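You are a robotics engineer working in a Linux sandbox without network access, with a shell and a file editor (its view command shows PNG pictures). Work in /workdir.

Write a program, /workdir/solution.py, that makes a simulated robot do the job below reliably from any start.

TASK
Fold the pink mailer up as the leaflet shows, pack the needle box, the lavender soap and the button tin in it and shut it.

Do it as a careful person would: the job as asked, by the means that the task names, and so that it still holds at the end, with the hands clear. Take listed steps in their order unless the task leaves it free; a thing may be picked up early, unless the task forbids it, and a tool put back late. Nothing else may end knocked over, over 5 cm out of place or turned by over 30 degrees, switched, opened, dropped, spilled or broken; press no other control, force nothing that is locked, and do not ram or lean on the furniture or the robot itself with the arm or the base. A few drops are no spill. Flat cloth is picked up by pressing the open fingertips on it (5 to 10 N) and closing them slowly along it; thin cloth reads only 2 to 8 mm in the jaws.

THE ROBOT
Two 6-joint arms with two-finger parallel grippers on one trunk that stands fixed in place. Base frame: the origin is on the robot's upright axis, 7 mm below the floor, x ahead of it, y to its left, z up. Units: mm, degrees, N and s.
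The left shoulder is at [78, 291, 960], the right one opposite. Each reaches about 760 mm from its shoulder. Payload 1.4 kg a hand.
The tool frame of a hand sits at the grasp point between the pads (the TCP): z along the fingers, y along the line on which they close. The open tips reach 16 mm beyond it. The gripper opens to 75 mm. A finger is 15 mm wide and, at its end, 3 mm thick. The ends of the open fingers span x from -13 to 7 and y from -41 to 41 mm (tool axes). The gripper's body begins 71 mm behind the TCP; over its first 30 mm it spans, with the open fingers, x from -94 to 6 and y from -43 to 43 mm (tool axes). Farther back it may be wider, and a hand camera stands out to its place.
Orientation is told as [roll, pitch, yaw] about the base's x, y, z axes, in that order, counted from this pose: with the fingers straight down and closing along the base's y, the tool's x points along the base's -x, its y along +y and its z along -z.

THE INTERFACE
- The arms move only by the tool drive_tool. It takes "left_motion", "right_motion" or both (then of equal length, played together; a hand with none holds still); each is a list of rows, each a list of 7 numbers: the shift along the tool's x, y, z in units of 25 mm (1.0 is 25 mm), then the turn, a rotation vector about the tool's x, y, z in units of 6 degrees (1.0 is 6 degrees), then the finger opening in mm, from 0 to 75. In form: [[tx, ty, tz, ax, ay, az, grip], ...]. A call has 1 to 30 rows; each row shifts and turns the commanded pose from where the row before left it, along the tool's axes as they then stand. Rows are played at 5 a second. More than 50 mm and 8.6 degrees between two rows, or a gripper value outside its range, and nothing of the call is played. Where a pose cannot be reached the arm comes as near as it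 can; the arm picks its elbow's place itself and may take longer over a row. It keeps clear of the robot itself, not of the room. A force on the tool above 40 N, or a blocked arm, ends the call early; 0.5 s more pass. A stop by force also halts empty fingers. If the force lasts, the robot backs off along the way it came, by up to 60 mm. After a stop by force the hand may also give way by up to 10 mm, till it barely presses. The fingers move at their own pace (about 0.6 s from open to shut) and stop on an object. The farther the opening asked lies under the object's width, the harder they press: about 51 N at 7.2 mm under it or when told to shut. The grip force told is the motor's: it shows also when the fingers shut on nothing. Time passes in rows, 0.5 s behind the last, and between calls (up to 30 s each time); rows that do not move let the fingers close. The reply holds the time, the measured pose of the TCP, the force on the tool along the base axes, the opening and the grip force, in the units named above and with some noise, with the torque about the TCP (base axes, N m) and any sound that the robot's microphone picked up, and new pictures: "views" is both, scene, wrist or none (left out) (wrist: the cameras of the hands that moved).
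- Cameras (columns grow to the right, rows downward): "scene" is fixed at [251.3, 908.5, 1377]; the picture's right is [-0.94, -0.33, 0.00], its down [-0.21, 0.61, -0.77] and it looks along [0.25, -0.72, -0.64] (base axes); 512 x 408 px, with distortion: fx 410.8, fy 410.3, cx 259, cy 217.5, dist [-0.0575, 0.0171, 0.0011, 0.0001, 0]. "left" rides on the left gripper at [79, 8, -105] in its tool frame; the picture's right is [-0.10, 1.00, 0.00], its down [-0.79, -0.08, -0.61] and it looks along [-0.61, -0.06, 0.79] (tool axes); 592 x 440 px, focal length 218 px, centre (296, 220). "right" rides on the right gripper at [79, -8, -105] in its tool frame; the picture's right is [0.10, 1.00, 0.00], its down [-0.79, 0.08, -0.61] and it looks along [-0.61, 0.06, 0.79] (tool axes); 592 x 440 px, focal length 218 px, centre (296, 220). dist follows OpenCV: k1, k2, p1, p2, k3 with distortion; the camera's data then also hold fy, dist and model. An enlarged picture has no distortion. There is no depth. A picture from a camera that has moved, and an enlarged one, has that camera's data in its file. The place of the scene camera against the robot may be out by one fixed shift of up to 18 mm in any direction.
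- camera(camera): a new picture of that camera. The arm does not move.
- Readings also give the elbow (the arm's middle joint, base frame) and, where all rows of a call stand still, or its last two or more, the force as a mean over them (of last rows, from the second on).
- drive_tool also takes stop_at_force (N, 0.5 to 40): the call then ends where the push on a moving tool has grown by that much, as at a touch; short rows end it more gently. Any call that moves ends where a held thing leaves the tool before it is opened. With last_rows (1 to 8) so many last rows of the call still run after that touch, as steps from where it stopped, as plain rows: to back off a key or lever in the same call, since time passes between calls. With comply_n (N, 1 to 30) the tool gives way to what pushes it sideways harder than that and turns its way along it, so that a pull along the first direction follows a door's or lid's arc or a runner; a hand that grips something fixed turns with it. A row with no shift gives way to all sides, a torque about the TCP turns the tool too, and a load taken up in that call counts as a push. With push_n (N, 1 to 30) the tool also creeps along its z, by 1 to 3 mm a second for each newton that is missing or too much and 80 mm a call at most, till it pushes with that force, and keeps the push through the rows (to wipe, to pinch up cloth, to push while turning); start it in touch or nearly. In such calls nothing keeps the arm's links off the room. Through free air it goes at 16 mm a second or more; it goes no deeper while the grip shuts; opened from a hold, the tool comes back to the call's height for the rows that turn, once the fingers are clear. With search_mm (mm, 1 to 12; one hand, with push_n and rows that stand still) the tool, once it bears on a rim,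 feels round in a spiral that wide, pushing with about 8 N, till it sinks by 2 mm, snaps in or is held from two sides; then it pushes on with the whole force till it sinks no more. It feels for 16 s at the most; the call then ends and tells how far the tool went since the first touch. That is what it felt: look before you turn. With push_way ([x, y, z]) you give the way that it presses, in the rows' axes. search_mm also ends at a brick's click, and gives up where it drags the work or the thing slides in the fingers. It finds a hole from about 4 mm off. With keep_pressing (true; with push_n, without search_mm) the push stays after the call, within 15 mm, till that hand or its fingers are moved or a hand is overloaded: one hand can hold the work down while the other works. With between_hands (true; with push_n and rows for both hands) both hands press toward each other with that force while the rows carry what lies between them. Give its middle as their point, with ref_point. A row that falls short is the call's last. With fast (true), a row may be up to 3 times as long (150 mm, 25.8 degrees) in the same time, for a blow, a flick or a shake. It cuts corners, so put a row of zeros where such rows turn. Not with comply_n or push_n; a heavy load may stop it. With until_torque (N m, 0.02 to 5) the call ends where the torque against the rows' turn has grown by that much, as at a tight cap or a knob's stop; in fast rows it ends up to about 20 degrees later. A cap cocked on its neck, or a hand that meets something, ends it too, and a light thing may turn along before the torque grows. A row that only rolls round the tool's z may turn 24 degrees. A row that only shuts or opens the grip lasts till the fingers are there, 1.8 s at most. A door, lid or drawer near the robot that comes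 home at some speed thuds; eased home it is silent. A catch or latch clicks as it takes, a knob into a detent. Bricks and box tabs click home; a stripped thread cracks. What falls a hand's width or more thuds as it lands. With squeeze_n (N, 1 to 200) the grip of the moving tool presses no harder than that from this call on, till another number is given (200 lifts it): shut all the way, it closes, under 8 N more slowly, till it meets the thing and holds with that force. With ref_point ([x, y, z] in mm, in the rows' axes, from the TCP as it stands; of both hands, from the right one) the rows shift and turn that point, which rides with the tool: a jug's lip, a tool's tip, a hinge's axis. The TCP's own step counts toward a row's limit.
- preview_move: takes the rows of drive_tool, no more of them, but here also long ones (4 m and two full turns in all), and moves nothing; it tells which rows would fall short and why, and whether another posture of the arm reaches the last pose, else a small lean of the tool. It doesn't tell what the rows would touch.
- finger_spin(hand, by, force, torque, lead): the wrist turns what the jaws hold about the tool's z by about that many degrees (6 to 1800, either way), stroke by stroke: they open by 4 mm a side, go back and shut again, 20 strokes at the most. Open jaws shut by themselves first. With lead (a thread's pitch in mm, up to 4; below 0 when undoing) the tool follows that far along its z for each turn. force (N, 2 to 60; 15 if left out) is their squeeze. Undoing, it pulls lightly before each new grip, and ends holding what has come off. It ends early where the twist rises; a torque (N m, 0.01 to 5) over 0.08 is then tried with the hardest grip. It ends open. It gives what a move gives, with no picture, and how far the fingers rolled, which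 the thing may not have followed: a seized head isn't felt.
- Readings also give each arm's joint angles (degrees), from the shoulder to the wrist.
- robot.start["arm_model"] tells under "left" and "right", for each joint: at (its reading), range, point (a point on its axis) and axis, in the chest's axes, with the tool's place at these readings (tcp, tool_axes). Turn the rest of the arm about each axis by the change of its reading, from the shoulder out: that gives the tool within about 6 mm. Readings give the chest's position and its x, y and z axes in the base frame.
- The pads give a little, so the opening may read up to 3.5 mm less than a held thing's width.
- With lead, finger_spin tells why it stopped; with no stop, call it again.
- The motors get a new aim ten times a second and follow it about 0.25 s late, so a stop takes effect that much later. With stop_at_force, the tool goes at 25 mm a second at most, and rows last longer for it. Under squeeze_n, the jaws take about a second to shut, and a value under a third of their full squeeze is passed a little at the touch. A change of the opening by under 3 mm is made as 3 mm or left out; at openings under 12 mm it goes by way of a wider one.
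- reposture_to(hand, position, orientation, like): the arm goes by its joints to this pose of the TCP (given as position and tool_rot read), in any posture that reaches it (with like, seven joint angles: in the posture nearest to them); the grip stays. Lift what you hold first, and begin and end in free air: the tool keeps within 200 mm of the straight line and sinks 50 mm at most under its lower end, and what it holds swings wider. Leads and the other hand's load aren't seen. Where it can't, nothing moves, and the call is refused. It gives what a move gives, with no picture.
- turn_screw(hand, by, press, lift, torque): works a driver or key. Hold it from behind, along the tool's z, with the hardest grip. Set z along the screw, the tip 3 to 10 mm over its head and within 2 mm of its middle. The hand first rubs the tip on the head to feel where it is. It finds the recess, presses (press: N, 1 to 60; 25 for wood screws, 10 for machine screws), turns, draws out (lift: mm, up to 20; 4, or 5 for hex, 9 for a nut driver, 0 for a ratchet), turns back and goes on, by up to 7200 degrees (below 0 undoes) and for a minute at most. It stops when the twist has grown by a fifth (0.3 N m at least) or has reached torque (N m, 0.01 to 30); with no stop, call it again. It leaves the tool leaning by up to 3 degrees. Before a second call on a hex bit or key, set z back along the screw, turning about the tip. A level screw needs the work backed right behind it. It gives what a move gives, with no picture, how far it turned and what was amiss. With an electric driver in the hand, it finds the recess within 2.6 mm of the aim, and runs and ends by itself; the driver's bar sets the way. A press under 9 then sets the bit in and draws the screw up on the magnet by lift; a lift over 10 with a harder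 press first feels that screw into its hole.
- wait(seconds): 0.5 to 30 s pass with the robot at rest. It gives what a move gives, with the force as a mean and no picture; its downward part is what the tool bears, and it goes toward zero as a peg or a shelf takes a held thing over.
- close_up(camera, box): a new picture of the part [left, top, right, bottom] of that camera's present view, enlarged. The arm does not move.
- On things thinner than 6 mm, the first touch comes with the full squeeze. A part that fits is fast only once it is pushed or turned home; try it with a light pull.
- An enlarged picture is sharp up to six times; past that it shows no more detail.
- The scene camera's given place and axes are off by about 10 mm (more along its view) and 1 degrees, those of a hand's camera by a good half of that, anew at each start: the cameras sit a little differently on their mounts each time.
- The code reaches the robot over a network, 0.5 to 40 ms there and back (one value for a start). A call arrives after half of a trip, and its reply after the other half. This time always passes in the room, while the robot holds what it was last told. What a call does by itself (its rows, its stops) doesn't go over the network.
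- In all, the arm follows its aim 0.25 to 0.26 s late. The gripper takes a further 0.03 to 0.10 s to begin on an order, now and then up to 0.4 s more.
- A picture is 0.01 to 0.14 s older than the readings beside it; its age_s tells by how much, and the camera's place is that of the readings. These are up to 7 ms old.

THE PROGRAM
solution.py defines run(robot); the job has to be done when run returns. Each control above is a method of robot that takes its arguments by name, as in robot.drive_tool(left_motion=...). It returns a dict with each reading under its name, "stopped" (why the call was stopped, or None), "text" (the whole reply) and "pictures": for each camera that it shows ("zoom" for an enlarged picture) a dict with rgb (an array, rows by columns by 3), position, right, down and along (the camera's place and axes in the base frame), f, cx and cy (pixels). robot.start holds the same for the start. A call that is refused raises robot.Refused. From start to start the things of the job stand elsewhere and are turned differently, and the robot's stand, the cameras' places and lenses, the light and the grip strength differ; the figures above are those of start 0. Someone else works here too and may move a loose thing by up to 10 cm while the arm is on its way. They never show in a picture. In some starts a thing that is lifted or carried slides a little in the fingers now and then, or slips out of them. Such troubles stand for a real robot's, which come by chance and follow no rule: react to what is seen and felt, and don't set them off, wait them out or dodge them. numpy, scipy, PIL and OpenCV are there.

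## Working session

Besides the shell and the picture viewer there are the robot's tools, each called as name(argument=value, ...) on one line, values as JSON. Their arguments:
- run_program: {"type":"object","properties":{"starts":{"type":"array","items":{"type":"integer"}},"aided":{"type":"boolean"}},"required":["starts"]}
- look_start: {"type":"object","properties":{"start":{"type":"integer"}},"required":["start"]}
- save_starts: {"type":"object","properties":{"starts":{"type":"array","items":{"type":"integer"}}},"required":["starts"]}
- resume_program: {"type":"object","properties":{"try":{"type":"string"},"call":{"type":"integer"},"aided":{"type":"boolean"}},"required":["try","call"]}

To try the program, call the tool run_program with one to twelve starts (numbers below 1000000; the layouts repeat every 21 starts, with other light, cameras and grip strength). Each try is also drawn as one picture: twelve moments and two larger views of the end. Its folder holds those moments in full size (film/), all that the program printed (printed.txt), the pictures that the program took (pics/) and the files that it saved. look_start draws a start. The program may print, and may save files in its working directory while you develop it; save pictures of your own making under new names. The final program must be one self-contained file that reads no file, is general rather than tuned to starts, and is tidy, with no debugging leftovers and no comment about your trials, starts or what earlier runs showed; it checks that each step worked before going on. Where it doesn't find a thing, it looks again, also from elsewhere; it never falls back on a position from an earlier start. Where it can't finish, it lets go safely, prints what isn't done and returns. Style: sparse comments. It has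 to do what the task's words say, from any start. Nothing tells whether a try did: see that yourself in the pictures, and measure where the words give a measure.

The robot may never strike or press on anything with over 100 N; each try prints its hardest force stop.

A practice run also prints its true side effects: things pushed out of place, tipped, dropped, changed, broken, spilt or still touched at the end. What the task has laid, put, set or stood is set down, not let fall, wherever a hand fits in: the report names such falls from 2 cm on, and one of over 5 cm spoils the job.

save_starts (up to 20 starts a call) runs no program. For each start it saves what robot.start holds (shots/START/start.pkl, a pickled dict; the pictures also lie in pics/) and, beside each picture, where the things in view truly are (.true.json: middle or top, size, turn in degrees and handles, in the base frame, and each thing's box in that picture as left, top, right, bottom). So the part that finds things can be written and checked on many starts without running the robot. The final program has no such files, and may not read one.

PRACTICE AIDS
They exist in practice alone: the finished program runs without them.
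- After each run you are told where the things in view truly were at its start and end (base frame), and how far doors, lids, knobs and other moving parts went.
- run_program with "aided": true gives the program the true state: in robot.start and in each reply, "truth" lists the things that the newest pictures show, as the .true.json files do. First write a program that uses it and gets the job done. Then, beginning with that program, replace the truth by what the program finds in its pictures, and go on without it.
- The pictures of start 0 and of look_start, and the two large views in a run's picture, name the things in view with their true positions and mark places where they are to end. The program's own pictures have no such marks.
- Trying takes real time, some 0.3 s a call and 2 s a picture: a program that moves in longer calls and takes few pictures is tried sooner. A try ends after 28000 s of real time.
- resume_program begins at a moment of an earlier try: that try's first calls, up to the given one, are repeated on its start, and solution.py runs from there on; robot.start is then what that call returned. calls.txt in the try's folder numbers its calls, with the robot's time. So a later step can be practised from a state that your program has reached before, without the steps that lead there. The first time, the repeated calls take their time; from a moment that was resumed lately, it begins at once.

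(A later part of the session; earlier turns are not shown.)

```bash
cd /workdir && cat > exp/e19.py <<'E'
def run(robot):
    rig,H,m=resume(robot,'029_start19/a');arm=rig.left;hd=H.holder
    G=44;f=-1;u=-40;rig.move(arm,dict(push=0*Z,rows=2))
    for F,t0,step in((13,5,6),(13,20,6),(13,-8,6),(16,5,15)):
        out=m.way(0,-1)
        def pt(a,r,tilt,w=0,**k):
            d=out*cos(a)+Z*sin(a);n=f*(out*cos(tilt)-Z*sin(tilt));g=G*(t0>0)
            return dict(at=m.at(u,-56.5,w)+(r+3*(g==0))*d-n*f*g/2,axes=attitude(np.cross(m.way(-1,0),n),m.way(-1,0)),finger=f*g/2,grip=g,a=a,d=d,**k)
        rig.move(arm,pt(0,90,t0,12),pt(0,80,t0,-1,step=5),dict(push=-4*Z,rows=2));show(rig,arm,m,'down');z=arm.tip[2]
        at=pt(0,72,t0)['at'];at[2]=z
        rig.move_together({arm:[dict(at=at,step=3),dict(push=-F*out-6*Z,rows=4)],hd:[dict(push=-28*Z,rows=3),dict(push=-28*Z+F*.6*out,rows=4)]});show(rig,arm,m,'in')
        P=[pt(a,72,t0+a*.5,-1,step=step) for a in(3,8,16,24,32)]
        for p in P: p['push']=-F*p['d']+2*(Z*cos(p['a'])-out*sin(p['a']))
        rig.move(arm,*P[:3],views='wrist');show(rig,arm,m,f'{F} {t0}')
        ok=np.linalg.norm(arm.tip-arm.aim[0])<18
        if ok:
            rig.move(arm,*P[3:],views='wrist');show(rig,arm,m,'more');rig.move(arm,dict(rows=15),views='wrist');show(rig,arm,m,'wait')
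        rig.move_together({arm:[dict(push=0*Z,rows=2),dict(at=P[-1]['at']+P[-1]['d']*20)],hd:[dict(push=-28*Z,rows=2)]});peek(H,'rel',arm)
        if ok and not DRY: break
    keep(H,'b')
E
./build.sh exp/e19.py; python3 exp/dry.py
```

```text
6 rel 
11 rel 
16 rel 
21 rel 
== state b call 75
dry ok, sim time 33
```

resume_program(try="runs/029_start19", call=54, aided=true)

```text
start 19: the program crashed; ended at 160 s after 3 calls; force stops 0; side effects: swap box is still touched; swap box front is still touched; picture: runs/030_start19/film.png
truly, at the start (base frame, mm): pink mailer middle [446.0, 123.0, 751.0], turned -93.0 degrees; needle box middle [478.0, -289.0, 766.0], turned 49.0 degrees; pink mailer inside top [450.0, 123.0, 753.0], turned -93.0 degrees; lavender soap middle [411.0, -222.0, 766.0], turned 40.0 degrees; button tin middle [545.0, -357.0, 766.0], turned 45.0 degrees; pink mailer right front ear middle [349.0, 8.0, 751.0], turned to -0.0 degrees (shut 90.0, open 0.0); pink mailer front wall middle [353.0, 128.0, 751.0], turned to 0.0 degrees (shut 90.0, open 0.0); pink mailer right outer wall middle [439.0, -11.0, 751.0], turned to -0.0 degrees (shut 90.0, open 0.0); pink mailer left front ear middle [360.0, 248.0, 751.0], turned to -0.0 degrees (shut 90.0, open 0.0); pink mailer right wall top middle [438.0, -51.0, 751.0], turned to 0.0 degrees (shut 90.0, open 0.0); pink mailer right inner wall middle [436.0, -90.0, 751.0], turned to 0.0 degrees (shut 90.0, open 0.0); pink mailer left outer wall middle [452.0, 258.0, 751.0], turned to -0.0 degrees (shut 90.0, open 0.0); pink mailer right back ear middle [532.0, -1.0, 751.0], turned to 0.0 degrees (shut 90.0, open 0.0); pink mailer back wall middle [539.0, 119.0, 751.0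], turned to -0.0 degrees (shut 90.0, open 0.0); pink mailer left wall top middle [454.0, 298.0, 751.0], turned to 0.0 degrees (shut 90.0, open 0.0); pink mailer left back ear middle [543.0, 239.0, 751.0], turned to 0.0 degrees (shut 90.0, open 0.0)
truly, at the end (base frame, mm): pink mailer middle [475.0, 124.0, 751.0], turned -93.0 degrees; needle box middle [478.0, -289.0, 766.0], turned 49.0 degrees; pink mailer inside top [479.0, 124.0, 753.0], turned -93.0 degrees; lavender soap middle [411.0, -222.0, 766.0], turned 40.0 degrees; button tin middle [545.0, -357.0, 766.0], turned 45.0 degrees; pink mailer front wall middle [383.0, 129.0, 751.0], turned to -0.0 degrees (shut 90.0, open 0.0); pink mailer back wall middle [568.0, 120.0, 751.0], turned to 0.0 degrees (shut 90.0, open 0.0); pink mailer left front ear middle [389.0, 249.0, 751.0], turned to 0.0 degrees (shut 90.0, open 0.0); pink mailer right outer wall middle [469.0, -10.0, 751.0], turned to 0.0 degrees (shut 90.0, open 0.0); pink mailer right back ear middle [561.0, 0.0, 751.0], turned to 0.0 degrees (shut 90.0, open 0.0); pink mailer left outer wall middle [481.0, 259.0, 751.0], turned to 0.0 degrees (shut 90.0, open 0.0); pink mailer right front ear middle [378.0, 8.0, 751.0], turned to 0.0 degrees (shut 90.0, open 0.0); pink mailer left back ear middle [572.0, 241.0, 751.0], turned to 0.0 degrees (shut 90.0, open 0.0); pink mailer lid middle [659.0, 116.0, 751.0], turned to -0.0 degrees (shut 90.0, open 0.0); pink mailer left wall top middle [483.0, 299.0, 751.0], turned to -0.0 degrees (shut 90.0, open 0.0); pink mailer right lid wing middle [654.0, 2.0, 751.0], turned to 0.0 degrees (shut 90.0, open 0.0)
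truly, parts that move: pink mailer right front ear turns from 90 (shut) to 0 (open) degrees: -0 at the start, -0 to -0 on the way, 0 at the end; pink mailer front wall turns from 90 (shut) to 0 (open) degrees: 0 at the start, 0 to 0 on the way, -0 at the end; pink mailer right outer wall turns from 90 (shut) to 0 (open) degrees: -0 at the start, -0 to -0 on the way, 0 at the end; pink mailer left front ear turns from 90 (shut) to 0 (open) degrees: -0 at the start, -0 to -0 on the way, 0 at the end; pink mailer right wall top turns from 90 (shut) to 0 (open) degrees: 0 at the start, 0 to 0 on the way, -0 at the end; pink mailer right inner wall turns from 90 (shut) to 0 (open) degrees: 0 at the start, 0 to 0 on the way, 0 at the end; pink mailer left outer wall turns from 90 (shut) to 0 (open) degrees: -0 at the start, -0 to -0 on the way, 0 at the end; pink mailer right back ear turns from 90 (shut) to 0 (open) degrees: 0 at the start, 0 to 0 on the way, 0 at the end
2 down l [ -40.  -120.6    0.7] e [ 0.  -6.  -0.2] F [-1.3 -5.5  7.2] w44.4 T [475, 125, 751] y-92 
   ## STOP 3 stopped in row 7 (right hand): the arm was blocked (hand on something outside); the commanded pose is now the measured one
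Traceback (most recent call last):
  File "solution.py", line 1076, in run
    rig.move_together({arm:[dict(at=at,step=3),dict(push=-F*out-6*Z,rows=4)],hd:[dict(push=-28*Z,rows=3),dict(push=-28*Z+F*.6*out,rows=4)]});show(rig,arm,m,'in')
    ~~~~~~~~~~~~~~~~~^^^^^^^^^^^^^^^^^^^^^^^^^^^^^^^^^^^^^^^^^^^^^^^^^^^^^^^^^^^^^^^^^^^^^^^^^^^^^^^^^^^^^^^^^^^^^^^^^^^^^^^^^^^^^^^^^^^^^^^
  File "solution.py", line 274, in move_together
    raise Trouble(hitch)
<run_path>.Trouble: stopped in row 7 (right hand): the arm was blocked (hand on something outside); the commanded pose is now the measured one
```

```bash
cd /workdir && cat > /tmp/d.py <<'E'
exec(open('/workdir/exp/off.py').read())
rig,more,d=offline(29,'a');m=Mailer(more['m']);R=rig.right
def rep(a,push):
    q=solve(a.side,*a.aim)[0];q2=leaning(a.side,q,push);print(q,q2-q,chain(a.side,q2)[0]-a.aim[0],np.linalg.norm(turn_of(chain(a.side,q2)[1].T@a.aim[1])))
rep(R,-28*Z);rep(R,-28*Z+5.9*m.way(0,-1));rep(R,-28*Z+7.8*m.way(0,-1));rep(rig.left,-6*Z+13*m.way(0,1))
rig,more,d=offline(28,'a');rep(rig.left,-28*Z)
E
python3 /tmp/d.py; tail -3 runs/030_start19/calls.txt | cut -c1-600
```

```text
[ 33.9  74.2  41.4  52.4  16.1 112.6] [  0.   13.2   7.3  12.2 -16.   -0.7] [-109.9 -132.2 -158.3] 36.16685241868664
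[ 33.9  74.2  41.4  52.4  16.1 112.6] [  2.   14.    8.4  19.5 -11.6  -2.3] [-162.1 -134.  -150.4] 43.311830896725155
[ 33.9  74.2  41.4  52.4  16.1 112.6] [  2.7  14.3   8.7  21.9 -10.2  -2.8] [-178.1 -134.8 -146.3] 45.87664247703056
[-32.3  29.1 122.   20.2   5.   60. ] [  1.3  -0.4  -3.1 -18.2   5.1   3.3] [ 98.2 -30.   41.8] 22.045302133083815
[-15.5  69.2  50.2  76.7 -12.  -95.8] [  0.    9.9   4.2 -11.8  14.1  -2.3] [ -10.8   48.6 -112.2] 14.503087079442633
55 155.5 s drive_tool
56 157.4 s drive_tool
57 159.8 s drive_tool
```

```bash
cd /workdir
python3 - <<'E'
p='/workdir/src/45_plan.py';s=open(p).read()
s=s.replace('''                    commanded = balls(arm.side, leaning(arm.side, q[keep], point['push']), grip)
                    lack = np.maximum(lack, jostling(commanded, others))
''','''                    command = leaning(arm.side, q[keep], point['push'])
                    lack = np.maximum(lack, jostling(balls(arm.side, command, grip), others))
                    beyond = np.maximum(np.maximum(JOINT_LOW - command, command - JOINT_HIGH) + 2, 0).sum(1)
                    cost[keep] += (span(command, q[keep]) / 8) ** 2 + beyond ** 2
''')
open(p,'w').write(s)
E
cat > exp/e19.py <<'E'
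def run(robot):
    rig,H,m=resume(robot,'029_start19/a');arm=rig.left;hd=H.holder
    G=44;f=-1;u=-40;rig.move(arm,dict(push=0*Z,rows=2));H.let_go()
    c,(h,)=H.planner.stroke(hd,[dict(at=m.at(10,30,1.4),push=-28*Z+m.way(0,-4),shape=m,wish=upright)],[balls('left',leaning('left',arm.q,m.way(0,k)),44) for k in(0,6,13)]);print(c,h['q'],leaning('right',h['q'],h['push'])-h['q'])
    rig.move(hd,dict(at=h['at']+20*Z,axes=h['axes']),dict(at=h['at'],step=5),dict(push=-28*Z,rows=4))
    for F,t0,step in((7,5,30),(12,5,5),(12,20,5),(12,-3,5),(12,5,30)):
        out=m.way(0,-1)
        def pt(a,r,tilt,w=0,**k):
            d=out*cos(a)+Z*sin(a);n=f*(out*cos(tilt)-Z*sin(tilt));g=G*(t0>0)
            return dict(at=m.at(u,-56.5,w)+(r+3*(g==0))*d-n*f*g/2,axes=attitude(np.cross(m.way(-1,0),n),m.way(-1,0)),finger=f*g/2,grip=g,a=a,d=d,**k)
        rig.move(arm,pt(0,90,t0,12),pt(0,80,t0,-1,step=5),dict(push=-4*Z,rows=2));show(rig,arm,m,'down');z=arm.tip[2]
        at=pt(0,72,t0)['at'];at[2]=z
        rig.move_together({arm:[dict(at=at,step=3),dict(push=-F*out-5*Z,rows=4)],hd:[dict(rows=3),dict(push=-28*Z+F*.4*out,rows=4)]});show(rig,arm,m,'in')
        P=[pt(a,71,t0+a*.4,-1,step=step) for a in(6,16,24,32)]
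        for p in P: p['push']=-F*p['d']+2*(Z*cos(p['a'])-out*sin(p['a']))
        rig.move(arm,*P[:2],views='wrist');show(rig,arm,m,f'{F} {t0}')
        ok=np.linalg.norm(arm.tip-arm.aim[0])<18
        if ok:
            rig.move(arm,*P[2:],views='wrist');show(rig,arm,m,'more');rig.move(arm,dict(rows=15),views='wrist');show(rig,arm,m,'wait')
        rig.move_together({arm:[dict(push=0*Z,rows=2),dict(at=P[-1]['at']+P[-1]['d']*20)],hd:[dict(push=-28*Z,rows=2)]});peek(H,'rel',arm)
        if m['front']>1 and not DRY: break
    keep(H,'b')
E
./build.sh exp/e19.py; python3 exp/dry.py
```

```text
21.388402317277613 [ 34.4  81.   27.7  44.9  31.2 -16.1] [  1.4  14.1   8.1  17.8 -10.7  -1.5]
8 rel 
13 rel 
18 rel 
23 rel 
28 rel 
== state b call 82
dry ok, sim time 48
```

resume_program(try="runs/029_start19", call=54, aided=true)

```text
start 19: the program crashed; ended at 158 s after 3 calls; force stops 0; side effects: swap box front is still touched; picture: runs/031_start19/film.png
truly, at the start (base frame, mm): pink mailer middle [446.0, 123.0, 751.0], turned -93.0 degrees; needle box middle [478.0, -289.0, 766.0], turned 49.0 degrees; pink mailer inside top [450.0, 123.0, 753.0], turned -93.0 degrees; lavender soap middle [411.0, -222.0, 766.0], turned 40.0 degrees; button tin middle [545.0, -357.0, 766.0], turned 45.0 degrees; pink mailer right front ear middle [349.0, 8.0, 751.0], turned to -0.0 degrees (shut 90.0, open 0.0); pink mailer front wall middle [353.0, 128.0, 751.0], turned to 0.0 degrees (shut 90.0, open 0.0); pink mailer right outer wall middle [439.0, -11.0, 751.0], turned to -0.0 degrees (shut 90.0, open 0.0); pink mailer left front ear middle [360.0, 248.0, 751.0], turned to -0.0 degrees (shut 90.0, open 0.0); pink mailer right wall top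 middle [438.0, -51.0, 751.0], turned to 0.0 degrees (shut 90.0, open 0.0); pink mailer right inner wall middle [436.0, -90.0, 751.0], turned to 0.0 degrees (shut 90.0, open 0.0); pink mailer left outer wall middle [452.0, 258.0, 751.0], turned to -0.0 degrees (shut 90.0, open 0.0); pink mailer right back ear middle [532.0, -1.0, 751.0], turned to 0.0 degrees (shut 90.0, open 0.0); pink mailer back wall middle [539.0, 119.0, 751.0], turned to -0.0 degrees (shut 90.0, open 0.0); pink mailer left wall top middle [454.0, 298.0, 751.0], turned to 0.0 degrees (shut 90.0, open 0.0); pink mailer left back ear middle [543.0, 239.0, 751.0], turned to 0.0 degrees (shut 90.0, open 0.0)
truly, at the end (base frame, mm): pink mailer middle [475.0, 125.0, 751.0], turned -92.0 degrees; pink mailer inside top [479.0, 125.0, 753.0], turned -92.0 degrees; lavender soap middle [411.0, -222.0, 766.0], turned 40.0 degrees; button tin middle [545.0, -357.0, 766.0], turned 45.0 degrees; pink mailer front wall middle [382.0, 129.0, 751.0], turned to 0.0 degrees (shut 90.0, open 0.0); pink mailer left front ear middle [388.0, 249.0, 751.0], turned to 0.0 degrees (shut 90.0, open 0.0); pink mailer back wall middle [568.0, 121.0, 751.0], turned to 0.0 degrees (shut 90.0, open 0.0); pink mailer right outer wall middle [469.0, -10.0, 751.0], turned to 0.0 degrees (shut 90.0, open 0.0); pink mailer right back ear middle [561.0, 1.0, 751.0], turned to 0.0 degrees (shut 90.0, open 0.0); pink mailer left outer wall middle [480.0, 260.0, 751.0], turned to 0.0 degrees (shut 90.0, open 0.0); pink mailer right front ear middle [378.0, 8.0, 751.0], turned to 0.0 degrees (shut 90.0, open 0.0); pink mailer right wall top middle [467.0, -50.0, 751.0], turned to -0.0 degrees (shut 90.0, open 0.0); pink mailer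 left back ear middle [571.0, 241.0, 751.0], turned to 0.0 degrees (shut 90.0, open 0.0); pink mailer lid middle [659.0, 117.0, 751.0], turned to -0.0 degrees (shut 90.0, open 0.0); pink mailer left wall top middle [482.0, 299.0, 751.0], turned to -0.0 degrees (shut 90.0, open 0.0); pink mailer right inner wall middle [466.0, -89.0, 751.0], turned to 0.0 degrees (shut 90.0, open 0.0)
truly, parts that move: pink mailer right front ear turns from 90 (shut) to 0 (open) degrees: -0 at the start, -0 to -0 on the way, 0 at the end; pink mailer front wall turns from 90 (shut) to 0 (open) degrees: 0 at the start, 0 to 0 on the way, 0 at the end; pink mailer right outer wall turns from 90 (shut) to 0 (open) degrees: -0 at the start, -0 to -0 on the way, 0 at the end; pink mailer left front ear turns from 90 (shut) to 0 (open) degrees: -0 at the start, -0 to -0 on the way, 0 at the end; pink mailer right wall top turns from 90 (shut) to 0 (open) degrees: 0 at the start, 0 to 0 on the way, -0 at the end; pink mailer right inner wall turns from 90 (shut) to 0 (open) degrees: 0 at the start, 0 to 0 on the way, 0 at the end; pink mailer left outer wall turns from 90 (shut) to 0 (open) degrees: -0 at the start, -0 to -0 on the way, 0 at the end; pink mailer right back ear turns from 90 (shut) to 0 (open) degrees: 0 at the start, 0 to 0 on the way, 0 at the end
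21.388402317277613 [ 34.4  81.   27.7  44.9  31.2 -16.1] [  1.4  14.1   8.1  17.8 -10.7  -1.5]
Traceback (most recent call last):
  File "solution.py", line 1072, in run
    rig.move(hd,dict(at=h['at']+20*Z,axes=h['axes']),dict(at=h['at'],step=5),dict(push=-28*Z,rows=4))
    ~~~~~~~~^^^^^^^^^^^^^^^^^^^^^^^^^^^^^^^^^^^^^^^^^^^^^^^^^^^^^^^^^^^^^^^^^^^^^^^^^^^^^^^^^^^^^^^^^
  File "solution.py", line 257, in move
    self.move_together({arm: path}, **options)
    ~~~~~~~~~~~~~~~~~~^^^^^^^^^^^^^^^^^^^^^^^^
  File "solution.py", line 274, in move_together
    raise Trouble(hitch)
<run_path>.Trouble: row 3 (row 3: the arm would meet the other arm; short by 8.0 mm and 6.0 degrees)
```

```bash
cd /workdir
python3 - <<'E'
import json
t=json.load(open('/workdir/shots/2/pics/000_scene.true.json'))
t=t if isinstance(t,list) else t.get('things',t)
for x in t:
    if 'mailer ' not in x['name']: print(x)
E
cat > exp/lay.py <<'E'
exec(open('/workdir/exp/off.py').read())
import json
ims=[]
for n in range(20):
    r=_R();r.start=pickle.load(open(f'/workdir/shots/{n}/start.pkl','rb'));rig=Rig(r);T={}
    for f in glob.glob(f'/workdir/shots/{n}/pics/*.true.json'):
        t=json.load(open(f));T.update({x['name']:x for x in (t if isinstance(t,list) else t['things'])})
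    z=T['pink mailer']['centre'][2];v=View(r.start['pictures']['scene'],rig)
    x,y=np.meshgrid(np.arange(950,50,-3.),np.arange(700,-500,-3.),indexing='ij');px=v.project(np.dstack([x,y,0*x+z])).astype(np.float32)
    im=cv2.remap(v.rgb[...,::-1].copy(),px[...,0],px[...,1],cv2.INTER_LINEAR)
    P=lambda x,y:(int((700-y)/3),int((950-x)/3))
    for s in(300,-300): cv2.circle(im,P(60,s),520//3,(255,0,0),1)
    cv2.line(im,P(185,420),P(185,-420),(0,0,255),1);cv2.drawMarker(im,P(400,0),(0,0,0));cv2.putText(im,f"{n} {T['pink mailer']['yaw']:.0f}",(5,20),0,.6,(0,255,255),2);ims.append(im)
grid(ims,4)
E
./build.sh; python3 exp/lay.py
```

```text
{'name': 'pink mailer', 'centre': [360.0, 378.0, 735.0], 'size': [196.0, 113.0, 3.0], 'yaw': -66.0, 'tilt': 0, 'foot_top_z': [734.0, 737.0], 'box': [185, 180, 249, 228]}
{'name': 'needle box', 'centre': [606.0, 18.0, 750.0], 'size': [85.0, 45.0, 16.0], 'yaw': -10.0, 'tilt': 0, 'foot_top_z': [742.0, 758.0], 'box': [281, 294, 334, 326]}
{'name': 'lavender soap', 'centre': [628.0, 111.0, 750.0], 'size': [75.0, 50.0, 17.0], 'yaw': -19.0, 'tilt': 0, 'foot_top_z': [742.0, 759.0], 'box': [300, 262, 346, 294]}
{'name': 'button tin', 'centre': [583.0, -74.0, 750.0], 'size': [51.0, 51.0, 17.0], 'yaw': -14.0, 'tilt': 0, 'foot_top_z': [742.0, 759.0], 'box': [273, 330, 304, 360]}
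```

View /workdir/v/a.png

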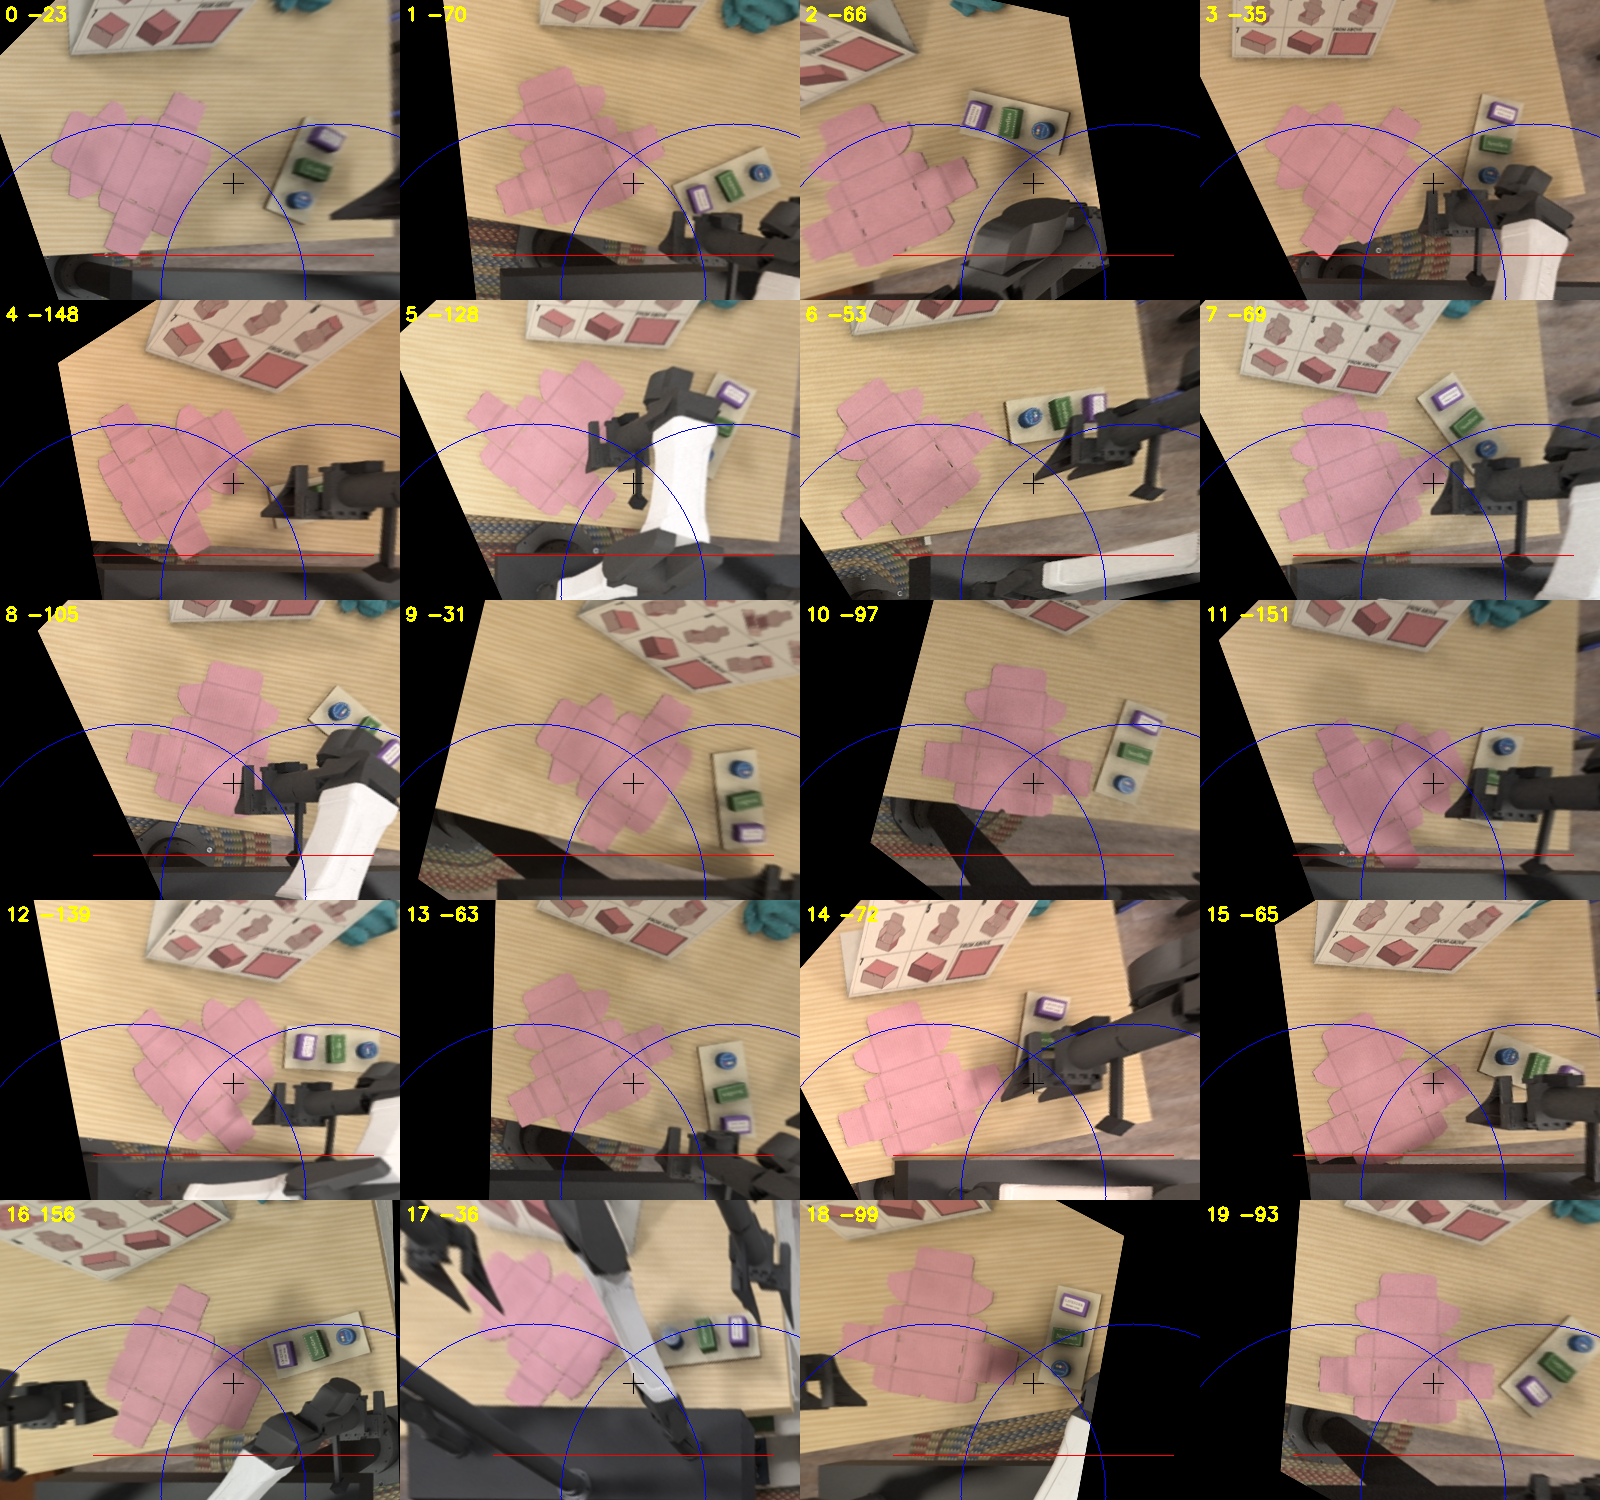

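```bash
cd /workdir && python3 - <<'E'
p='/workdir/src/30_model.py';s=open(p).read()
s=s.replace('''    def at(self, u, v, w):''','''    def rolled(self, angle):
        """The mailer with its front wall flat on the table and all the rest raised about that crease."""
        copy = self.folded({'front': angle})
        copy.state[:4] = *self.at(0, HALF_DEPTH * (cos(angle) - 1), HALF_DEPTH * sin(angle)), angle
        return copy

    def at(self, u, v, w):''')
open(p,'w').write(s)
E
cat > src/55_strokes.py <<'E'
# ---------------------------------------------------------------- strokes

TIP_BALLS = HAND[HAND[:, 2] >= -13]


def thickness(tools, ways):
    """How far the shut fingertips stand out one way, for each attitude."""
    ways = np.einsum('...ij,...i->...j', tools, ways)
    return (ways @ TIP_BALLS[:, :3].T + TIP_BALLS[:, 3]).max(-1, keepdims=True)


def beyond(values, limit, scale):
    return (np.maximum(values - limit, 0) / scale) ** 2


def rim(shape, edge):
    """A point on a panel's edge, the way out of the panel there and the way in which the panel folds."""
    panel, point, outward = edge
    place, axes = shape.on(panel, *point)
    return place, axes @ unit(vec(*outward, 0)), axes[:, 2]


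def behind(shape, edge, force=0, gap=0, reach=12, **more):
    """A stroke's point with the fingertips behind a panel, bearing on its edge or just inside of it."""
    place, outward, normal = rim(shape, edge)

    def slope(tools):
        return np.maximum(np.degrees(np.arctan2(-tools[..., 2] @ normal, -tools[..., 2] @ outward)), 0)

    def at(tools):
        angle = slope(tools)[..., None]
        face = cos(angle) * normal - sin(angle) * outward
        return (place - (cos(angle) * outward + sin(angle) * normal) * reach
                - face * (thickness(tools, face) + CARD / 2 + gap))

    point = dict(at=at, wish=lambda tools: beyond(slope(tools), 45, 10), shape=shape, step=10)
    if not gap:
        point.update(push=force * normal, touch=[edge[0], PANELS[edge[0]][0]])
    return dict(point, **more)


def shoving(shapes, edge, force, **more):
    """A stroke that pushes a panel on through some shapes."""
    return [behind(shapes[0], edge, gap=12, **more)] + [
        behind(shape, edge, force * min(i, 1), **more) for i, shape in enumerate(shapes)]


def prying(shapes, edge, force):
    """A stroke that presses against the edge of a flat panel and so lifts it."""
    def point(shape, out, up, **more):
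        place, outward, normal = rim(shape, edge)

        def wish(tools):
            lean = 90 - angle_to(tools[..., 2], -outward)
            return ((tools[..., 1] @ np.cross(outward, normal) / 0.15) ** 2 + beyond(-lean, 0, 3)
                    + beyond(lean, 100 * outward[2], 4) + (tools[..., 2] @ np.cross(outward, normal) / 0.25) ** 2)

        return dict(at=lambda tools: place + outward * (out + thickness(tools, -outward) / 2) + up * Z,
                    shape=shape, wish=wish, steady=6, step=6, **more)

    return [point(shapes[0], 14, 22), point(shapes[0], 8, -CARD / 2)] + [
        point(shape, 0, -1, push=-force * rim(shape, edge)[1], touch=[edge[0]]) for shape in shapes[1:]]


E
cat > src/70_job.py <<'E'
# ---------------------------------------------------------------- the job

FLOOR_SPOTS = [(0, 0), (45, 0), (-45, 0), (0, -35), (70, -35), (-70, -35)]


def angles(start, end, step=18):
    return np.linspace(start, end, int(abs(end - start) / step) + 2)


def lid_edges():
    return [(('wing', s), (s * 100, 229.4), (s * 0.34, 0.94)) for s in (-1, 1)]


class Job(Hands):
    def pry(self, strokes, spots):
        _, arm, path = self.prepare(strokes, spots, 18)
        self.follow(arm, path[:2] + [dict(push=-3 * Z, rows=2)])
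        self.note(arm, 'down')
        inward = unit(path[2]['push'] * [1, 1, 0])
        touching = vec(*(path[1]['at'] + 8 * inward)[:2], arm.tip[2])
        self.rig.move(arm, dict(at=touching, step=3), dict(push=path[2]['push'] + inward - 3 * Z, rows=3))
        self.note(arm, 'in')
        self.rig.move(arm, *path[2:], dict(rows=5))
        self.note(arm, 'top')
        self.rig.move(arm, dict(at=path[-1]['at'] - 15 * unit(path[-1]['push']) - 25 * inward, push=0 * Z, step=10))

    def shove(self, strokes, spots, release, hold=14, extra=2.5):
        """Fold a crease as far as a stroke goes, dwell there and ease back by some of its points."""
        _, arm, path = self.prepare(strokes, spots, hold)
        self.follow(arm, path + [dict(push=path[-1]['push'] + extra * unit(path[-1]['push']), rows=2), dict(rows=15)])
        self.note(arm, 'top')
        self.rig.move(arm, *[dict(point, push=0 * Z, step=20) for point in path[::-1][:release + 1]])

    def start_back(self):
        shapes = [self.mailer.folded({'back': angle}) for angle in (0, 3, 10, 22, 35, 48)]
        self.pry([prying(shapes, edge, 5) for edge in lid_edges()], FLOOR_SPOTS)

    def start_front(self):
        shapes = [self.mailer.rolled(angle) for angle in angles(0, 60)]
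        self.shove([shoving(shapes, edge, 1, step=20) for edge in lid_edges()],
                   [(u, -108) for u in (30, -30, 70, -70)], 9, extra=0)

    def fold_back(self):
        shapes = [self.mailer.folded({'back': angle, 'lid': angle / 12}) for angle in angles(self.mailer['back'], 140)]
        self.shove([shoving(shapes, edge, 1.4, step=20) for edge in lid_edges()],
                   [(s * u, v) for u, v in ((130, -35), (160, -35), (220, -30)) for s in (-1, 1)], 4)

    def fold_front(self):
        shapes = [self.mailer.folded({'front': angle}) for angle in angles(self.mailer['front'], 140)]
        self.shove([shoving(shapes, ('front', (u, -129.3), (0, -1)), 3.5) for u in (-35, 35)],
                   [(0, 18), (30, 18), (-30, 18), (60, 18), (-60, 18)], 4, 18)


E
cat >> exp/dbg.py <<'E'
def _note(H,arm,tag):
    if not DRY: H.rig.view(arm if tag[0]=='.' else None)
    show(H.rig,arm,H.mailer,tag)
Hands.note=_note
def fresh(robot):
    rig=Rig(Spy(robot));m,views=survey(rig);H=Job(rig,m);rig.view();H.bias=m.centre-rig.robot.T['pink mailer']['centre'];print('bias',H.bias,fmt(m));keep(H,'cal');save_views(views,'views.pkl');return rig,H,m
E
cat > exp/e20.py <<'E'
def run(robot):
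    rig,H,m=fresh(robot)
    H.start_back();peek(H,'back');keep(H,'a')
    if m['back']<8: return
    H.start_front();H.let_go();peek(H,'front');keep(H,'b')
    H.fold_back();peek(H,'back');keep(H,'c')
    H.fold_front();peek(H,'front');keep(H,'d')
E
./build.sh exp/e20.py
cat > exp/feas.py <<'E'
exec(open('/workdir/exp/off.py').read())
class Done(Exception): pass
def cost_of(step,pose,folds={},*args,verbose=False):
    r=_R();r.start=pickle.load(open('/workdir/shots/0/start.pkl','rb'));rig=Rig(r)
    m=Mailer([pose[0],pose[1],742,0,0,pose[2]]+[0]*len(CREASES)).folded(folds);H=Job(rig,m);sh=H.share
    def share(*a):
        raise Done(sh(*a))
    H.share=share
    try: getattr(H,step)(*args)
    except Done as d:
        n,arm,path,hold=d.args[0]
        if verbose:
            for p in (hold or [])+path: print(m.local(p['at']),'z',p['axes'][:,2]@m.axes,'x',p['axes'][:,0]@m.axes,p['q'].round())
    except Trouble: pass
E
python3 - <<'E'
exec(open('/workdir/exp/feas.py').read())
t=time.time()
for st,f in(('start_back',{}),('start_front',{'back':20}),('fold_back',{'back':25,'front':25}),('fold_front',{'back':80,'front':25})):
    print(st);cost_of(st,(440,50,-31),f,verbose=True);print(time.time()-t)
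E
```

```text
start_back
   plans [(9, 0, 'l', True)]
[0.  0.  1.4] z [-0.   0.2 -1. ] x [ 0.  -1.  -0.2] [ 43.  69.  46.  55.   3. -16.]
[-105.7  245.3   22. ] z [ 0.  0. -1.] x [-1.  -0.3  0. ] [ 0. 51. 77. 52.  0. 16.]
[-103.7  239.6   -1.4] z [ 0.  0. -1.] x [-1.  -0.3  0. ] [-0. 54. 78. 48.  0. 16.]
[-100.9  231.6    8.2] z [ 0.  0. -1.] x [-1.  -0.3  0. ] [-1. 52. 79. 49.  0. 15.]
[-100.6  228.4   29.3] z [ 0.  0. -1.] x [-1.  -0.3  0. ] [-2. 50. 78. 52.  0. 14.]
[-100.3  217.5   64.1] z [ 0.2 -0.  -1. ] x [-1.  -0.3 -0.2] [-1. 37. 92. 43. -5. 15.]
[-100.2  198.5   98.4] z [ 0.2 -0.  -1. ] x [-1.  -0.3 -0.2] [-3. 32. 91. 48. -5. 12.]
[-100.   172.3  127.6] z [ 0.2 -0.  -1. ] x [-1.  -0.3 -0.2] [-7. 28. 91. 52. -4.  9.]
2.877295970916748
start_front
   plans [(1, 0, 'l', True)]
[  30.  -108.     1.4] z [ 0.  0. -1.] x [-1.  0.  0.] [30. 51. 82. 46.  0. 61.]
[-101.9  231.6   40.1] z [ 0.6 -0.2 -0.8] x [-0.5 -0.9 -0.1] [ 17.  37. 110.  14. -36. -18.]
[-99.  221.1  45.2] z [ 0.6 -0.2 -0.8] x [-0.5 -0.9 -0.1] [ 15.  35. 112.  13. -35. -20.]
[-98.  197.2 114.7] z [ 0.6 -0.2 -0.8] x [-0.5 -0.9 -0.1] [ 13.  23. 113.  23. -34. -23.]
[-97.1 156.2 175.5] z [ 0.6 -0.2 -0.8] x [-0.5 -0.9 -0.1] [  8.  11. 113.  31. -32. -29.]
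[-96.4 100.7 223.5] z [ 0.6 -0.2 -0.8] x [-0.5 -0.9 -0.1] [ -1.   1. 114.  36. -29. -37.]
[-95.9  34.8 255.8] z [ 0.6 -0.2 -0.8] x [-0.5 -0.9 -0.1] [-12.  -7. 115.  38. -23. -48.]
5.086248159408569
fold_back
   plans [(46, 0, 'l', True), (25, 0, 'l', True)]
[-220.   -30.     1.4] z [-0.1  0.1 -1. ] x [ 0.2 -1.  -0.2] [66. 58. 68. 46.  6. -7.]
[-100.8  223.9   57.2] z [ 0.4 -0.4 -0.9] x [-0.1 -0.9  0.4] [ 16.  46.  89.  47. -30. -43.]
[-98.3 213.4  62.5] z [ 0.4 -0.4 -0.9] x [-0.1 -0.9  0.4] [ 14.  44.  91.  46. -30. -45.]
[-97.1 184.2 105.2] z [ 0.4 -0.4 -0.9] x [-0.1 -0.9  0.4] [ 11.  35.  95.  48. -30. -48.]
[-96.1 143.4 137.4] z [ 0.4 -0.4 -0.9] x [-0.1 -0.9  0.4] [  7.  26. 101.  49. -30. -54.]
[-95.9  95.  157. ] z [ 0.4 -0.4 -0.9] x [-0.1 -0.9  0.4] [  0.  18. 107.  46. -29. -61.]
[-95.9  44.6 160.9] z [ 0.2 -0.3 -0.9] x [-0.  -1.   0.3] [-11.  19. 102.  55. -20. -71.]
[-95.9  -3.3 149.7] z [-0.  -0.3 -0.9] x [ 0.  -0.9  0.3] [-18.  25.  96.  63. -19. -77.]
[-95.9 -45.1 124.9] z [-0.  -0.3 -0.9] x [ 0.  -0.9  0.3] [-25.  25. 102.  55. -20. -84.]
[-95.9 -77.4  89. ] z [-0.  -0.3 -0.9] x [ 0.  -0.9  0.3] [-30.  28. 107.  45. -20. -89.]
12.6393723487854
fold_front
   plans [('-', 0, 'l', False), (46, 0, 'r', True), ('-', 1, 'l', False), (22, 1, 'r', True), (64, 1, 'r', True)]
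[-30.   18.    1.4] z [ 0.2 -0.  -1. ] x [-1.  -0.  -0.2] [-31.  46.  91.  33.   0.  -0.]
[  35.  -121.2    9. ] z [ 0.   0.9 -0.5] x [-1.  0.  0.] [ 13.  47. 137. -55.  38.  63.]
[  35.  -115.2   19.4] z [ 0.   0.9 -0.5] x [-1.  0.  0.] [ 14.  45. 137. -53.  38.  63.]
[  35.  -104.6   37.4] z [ 0.   0.9 -0.5] x [-1.  0.  0.] [ 15.  41. 136. -49.  37.  64.]
[ 35.  -91.2  50. ] z [ 0.   0.9 -0.5] x [-1.  0.  0.] [ 17.  39. 134. -46.  35.  66.]
[ 35.  -74.8  58. ] z [ 0.   0.9 -0.5] x [-1.  0.  0.] [ 19.  38. 132. -43.  34.  67.]
[ 35.  -56.8  60.8] z [ 0.   0.9 -0.5] x [-1.  0.  0.] [ 21.  39. 128. -41.  33.  68.]
[ 35.  -38.9  58.2] z [ 0.   0.9 -0.5] x [-1.  0.  0.] [ 22.  41. 124. -40.  31.  70.]
[ 35.  -22.9  50.7] z [ 0.   0.9 -0.5] x [-1.  0.  0.] [ 24.  44. 121. -40.  30.  71.]
[ 35.  -10.3  39.5] z [ 0.   0.9 -0.5] x [-1.  0.  0.] [ 25.  48. 118. -41.  29.  71.]
33.4806387424469
```

run_program(starts=[9], aided=true)

```text
start 9: the program ran to its end; ended at 138 s after 52 calls; force stops 0; side effects: swap box is still touched; picture: runs/032_start9/film.png
truly, at the start (base frame, mm): pink mailer middle [438.0, -27.0, 732.0], turned -31.0 degrees; needle box middle [362.0, -337.0, 746.0], turned 101.0 degrees; pink mailer inside top [440.0, -24.0, 733.0], turned -31.0 degrees; lavender soap middle [268.0, -349.0, 747.0], turned 92.0 degrees; button tin middle [457.0, -325.0, 747.0], turned 97.0 degrees; narrow cream board middle [362.0, -337.0, 734.0], turned 97.0 degrees; pink mailer left front ear middle [287.0, -43.0, 732.0], turned to -0.0 degrees (shut 90.0, open 0.0); pink mailer left wall top middle [288.0, 64.0, 732.0], turned to 0.0 degrees (shut 90.0, open 0.0); pink mailer left outer wall middle [322.0, 43.0, 732.0],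 turned to -0.0 degrees (shut 90.0, open 0.0); pink mailer left inner wall middle [255.0, 84.0, 732.0], turned to 0.0 degrees (shut 90.0, open 0.0); pink mailer front wall middle [389.0, -107.0, 732.0], turned to 0.0 degrees (shut 90.0, open 0.0); pink mailer left back ear middle [383.0, 113.0, 732.0], turned to 0.0 degrees (shut 90.0, open 0.0); pink mailer right front ear middle [493.0, -168.0, 732.0], turned to -0.0 degrees (shut 90.0, open 0.0); pink mailer back wall middle [486.0, 52.0, 732.0], turned to -0.0 degrees (shut 90.0, open 0.0); pink mailer left lid wing middle [436.0, 189.0, 732.0], turned to 0.0 degrees (shut 90.0, open 0.0); pink mailer right outer wall middle [553.0, -98.0, 732.0], turned to -0.0 degrees (shut 90.0, open 0.0)
truly, at the end (base frame, mm): pink mailer middle [438.0, -29.0, 732.0], turned -31.0 degrees; needle box middle [362.0, -337.0, 746.0], turned 101.0 degrees; pink mailer inside top [440.0, -26.0, 733.0], turned -31.0 degrees; lavender soap middle [268.0, -349.0, 747.0], turned 92.0 degrees; button tin middle [457.0, -325.0, 747.0], turned 97.0 degrees; pink mailer back wall middle [486.0, 51.0, 732.0], turned to 0.2 degrees (shut 90.0, open 0.0); pink mailer front wall middle [389.0, -108.0, 732.0], turned to 0.0 degrees (shut 90.0, open 0.0); pink mailer left outer wall middle [322.0, 41.0, 732.0], turned to 0.0 degrees (shut 90.0, open 0.0); pink mailer right outer wall middle [553.0, -99.0, 732.0], turned to 0.0 degrees (shut 90.0, open 0.0); pink mailer left back ear middle [382.0, 112.0, 732.0], turned to 0.0 degrees (shut 90.0, open 0.0); pink mailer left front ear middle [287.0, -45.0, 732.0], turned to 0.0 degrees (shut 90.0, open 0.0); pink mailer left lid wing middle [436.0, 187.0, 732.0], turned to 1.1 degrees (shut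 90.0, open 0.0); pink mailer right back ear middle [588.0, -13.0, 732.0], turned to 0.0 degrees (shut 90.0, open 0.0); pink mailer right front ear middle [493.0, -170.0, 732.0], turned to 0.0 degrees (shut 90.0, open 0.0); pink mailer left wall top middle [288.0, 62.0, 732.0], turned to 0.0 degrees (shut 90.0, open 0.0); pink mailer right wall top middle [587.0, -120.0, 732.0], turned to -0.0 degrees (shut 90.0, open 0.0)
truly, parts that move: pink mailer left front ear turns from 90 (shut) to 0 (open) degrees: -0 at the start, -0 to -0 on the way, 0 at the end; pink mailer left wall top turns from 90 (shut) to 0 (open) degrees: 0 at the start, 0 to 0 on the way, 0 at the end; pink mailer left outer wall turns from 90 (shut) to 0 (open) degrees: -0 at the start, -0 to -0 on the way, 0 at the end; pink mailer left inner wall turns from 90 (shut) to 0 (open) degrees: 0 at the start, 0 to 0 on the way, 0 at the end; pink mailer front wall turns from 90 (shut) to 0 (open) degrees: 0 at the start, 0 to 0 on the way, 0 at the end; pink mailer left back ear turns from 90 (shut) to 0 (open) degrees: 0 at the start, 0 to 0 on the way, 0 at the end; pink mailer right front ear turns from 90 (shut) to 0 (open) degrees: -0 at the start, -0 to -0 on the way, 0 at the end; pink mailer back wall turns from 90 (shut) to 0 (open) degrees: -0 at the start, -0 to 0.2 on the way, 0.2 at the end
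(np.float64(0.5617487858617525), 0.841562016170652)
bias [ 1.2 -8.3  0.5] [439.2 -35.3 732.5] y-32.6 
== state cal call 42
   plans [(8, 0, 'l', True)]
45 down l [-106.1  239.    -3. ] e [-2.4 -0.7 -1.6] F [-0.5  1.6  4.9]  T [438, -27, 732] y-31 
47 in l [-104.9  236.    -3. ] e [-4.   3.9 -0.1] F [-0.3  8.3  8.5]  T [438, -27, 732] y-31 
50 top l [-95.7 155.3 118.7] e [  4.4 -17.   -8.9] F [ 0.3  1.5 -2. ]  T [438, -29, 732] y-31 w-=1
52 back T [438, -29, 732] y-31 w-=1
== state a call 52
```

```bash
cd /workdir && cat > exp/e21.py <<'E'
def run(robot):
    rig,H,m=resume(robot,'032_start9/a')
    shapes = [m.folded({'back': angle}) for angle in (0, 2, 5, 10, 22, 35, 48)]
    _, arm, path = H.prepare([prying(shapes,('tuck',(-40,307.5),(0,1)),4.5)], FLOOR_SPOTS, 18)
    H.follow(arm, path[:2] + [dict(push=-3 * Z, rows=2)]);show(rig,arm,m,'down')
    inward = unit(path[2]['push'] * [1, 1, 0])
    touching = vec(*(path[1]['at'] + 8 * inward)[:2], arm.tip[2])
    rig.move(arm, dict(at=touching, step=3), dict(push=path[2]['push'] + inward - 3 * Z, rows=3),views='wrist');show(rig,arm,m,'in')
    for p in path[2:]: rig.move(arm,p,views='scene');show(rig,arm,m,p['shape']['back'])
    rig.move(arm, dict(at=path[-1]['at'] - 15 * unit(path[-1]['push']) - 25 * inward, push=0 * Z, step=10))
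    peek(H);keep(H,'a')
E
./build.sh exp/e21.py; python3 exp/dry.py
```

```text
   plans [(0, 0, 'l', False)]Traceback (most recent call last):
  File "/workdir/exp/dry.py", line 28, in <module>
    run(fake);print('dry ok, sim time',round(fake.t))
    ~~~^^^^^^
  File "<string>", line 1206, in run
  File "<string>", line 257, in move
  File "<string>", line 260, in move_together
  File "<string>", line 208, in plan
Trouble: the left hand does not reach [534. 198. 927.]
```

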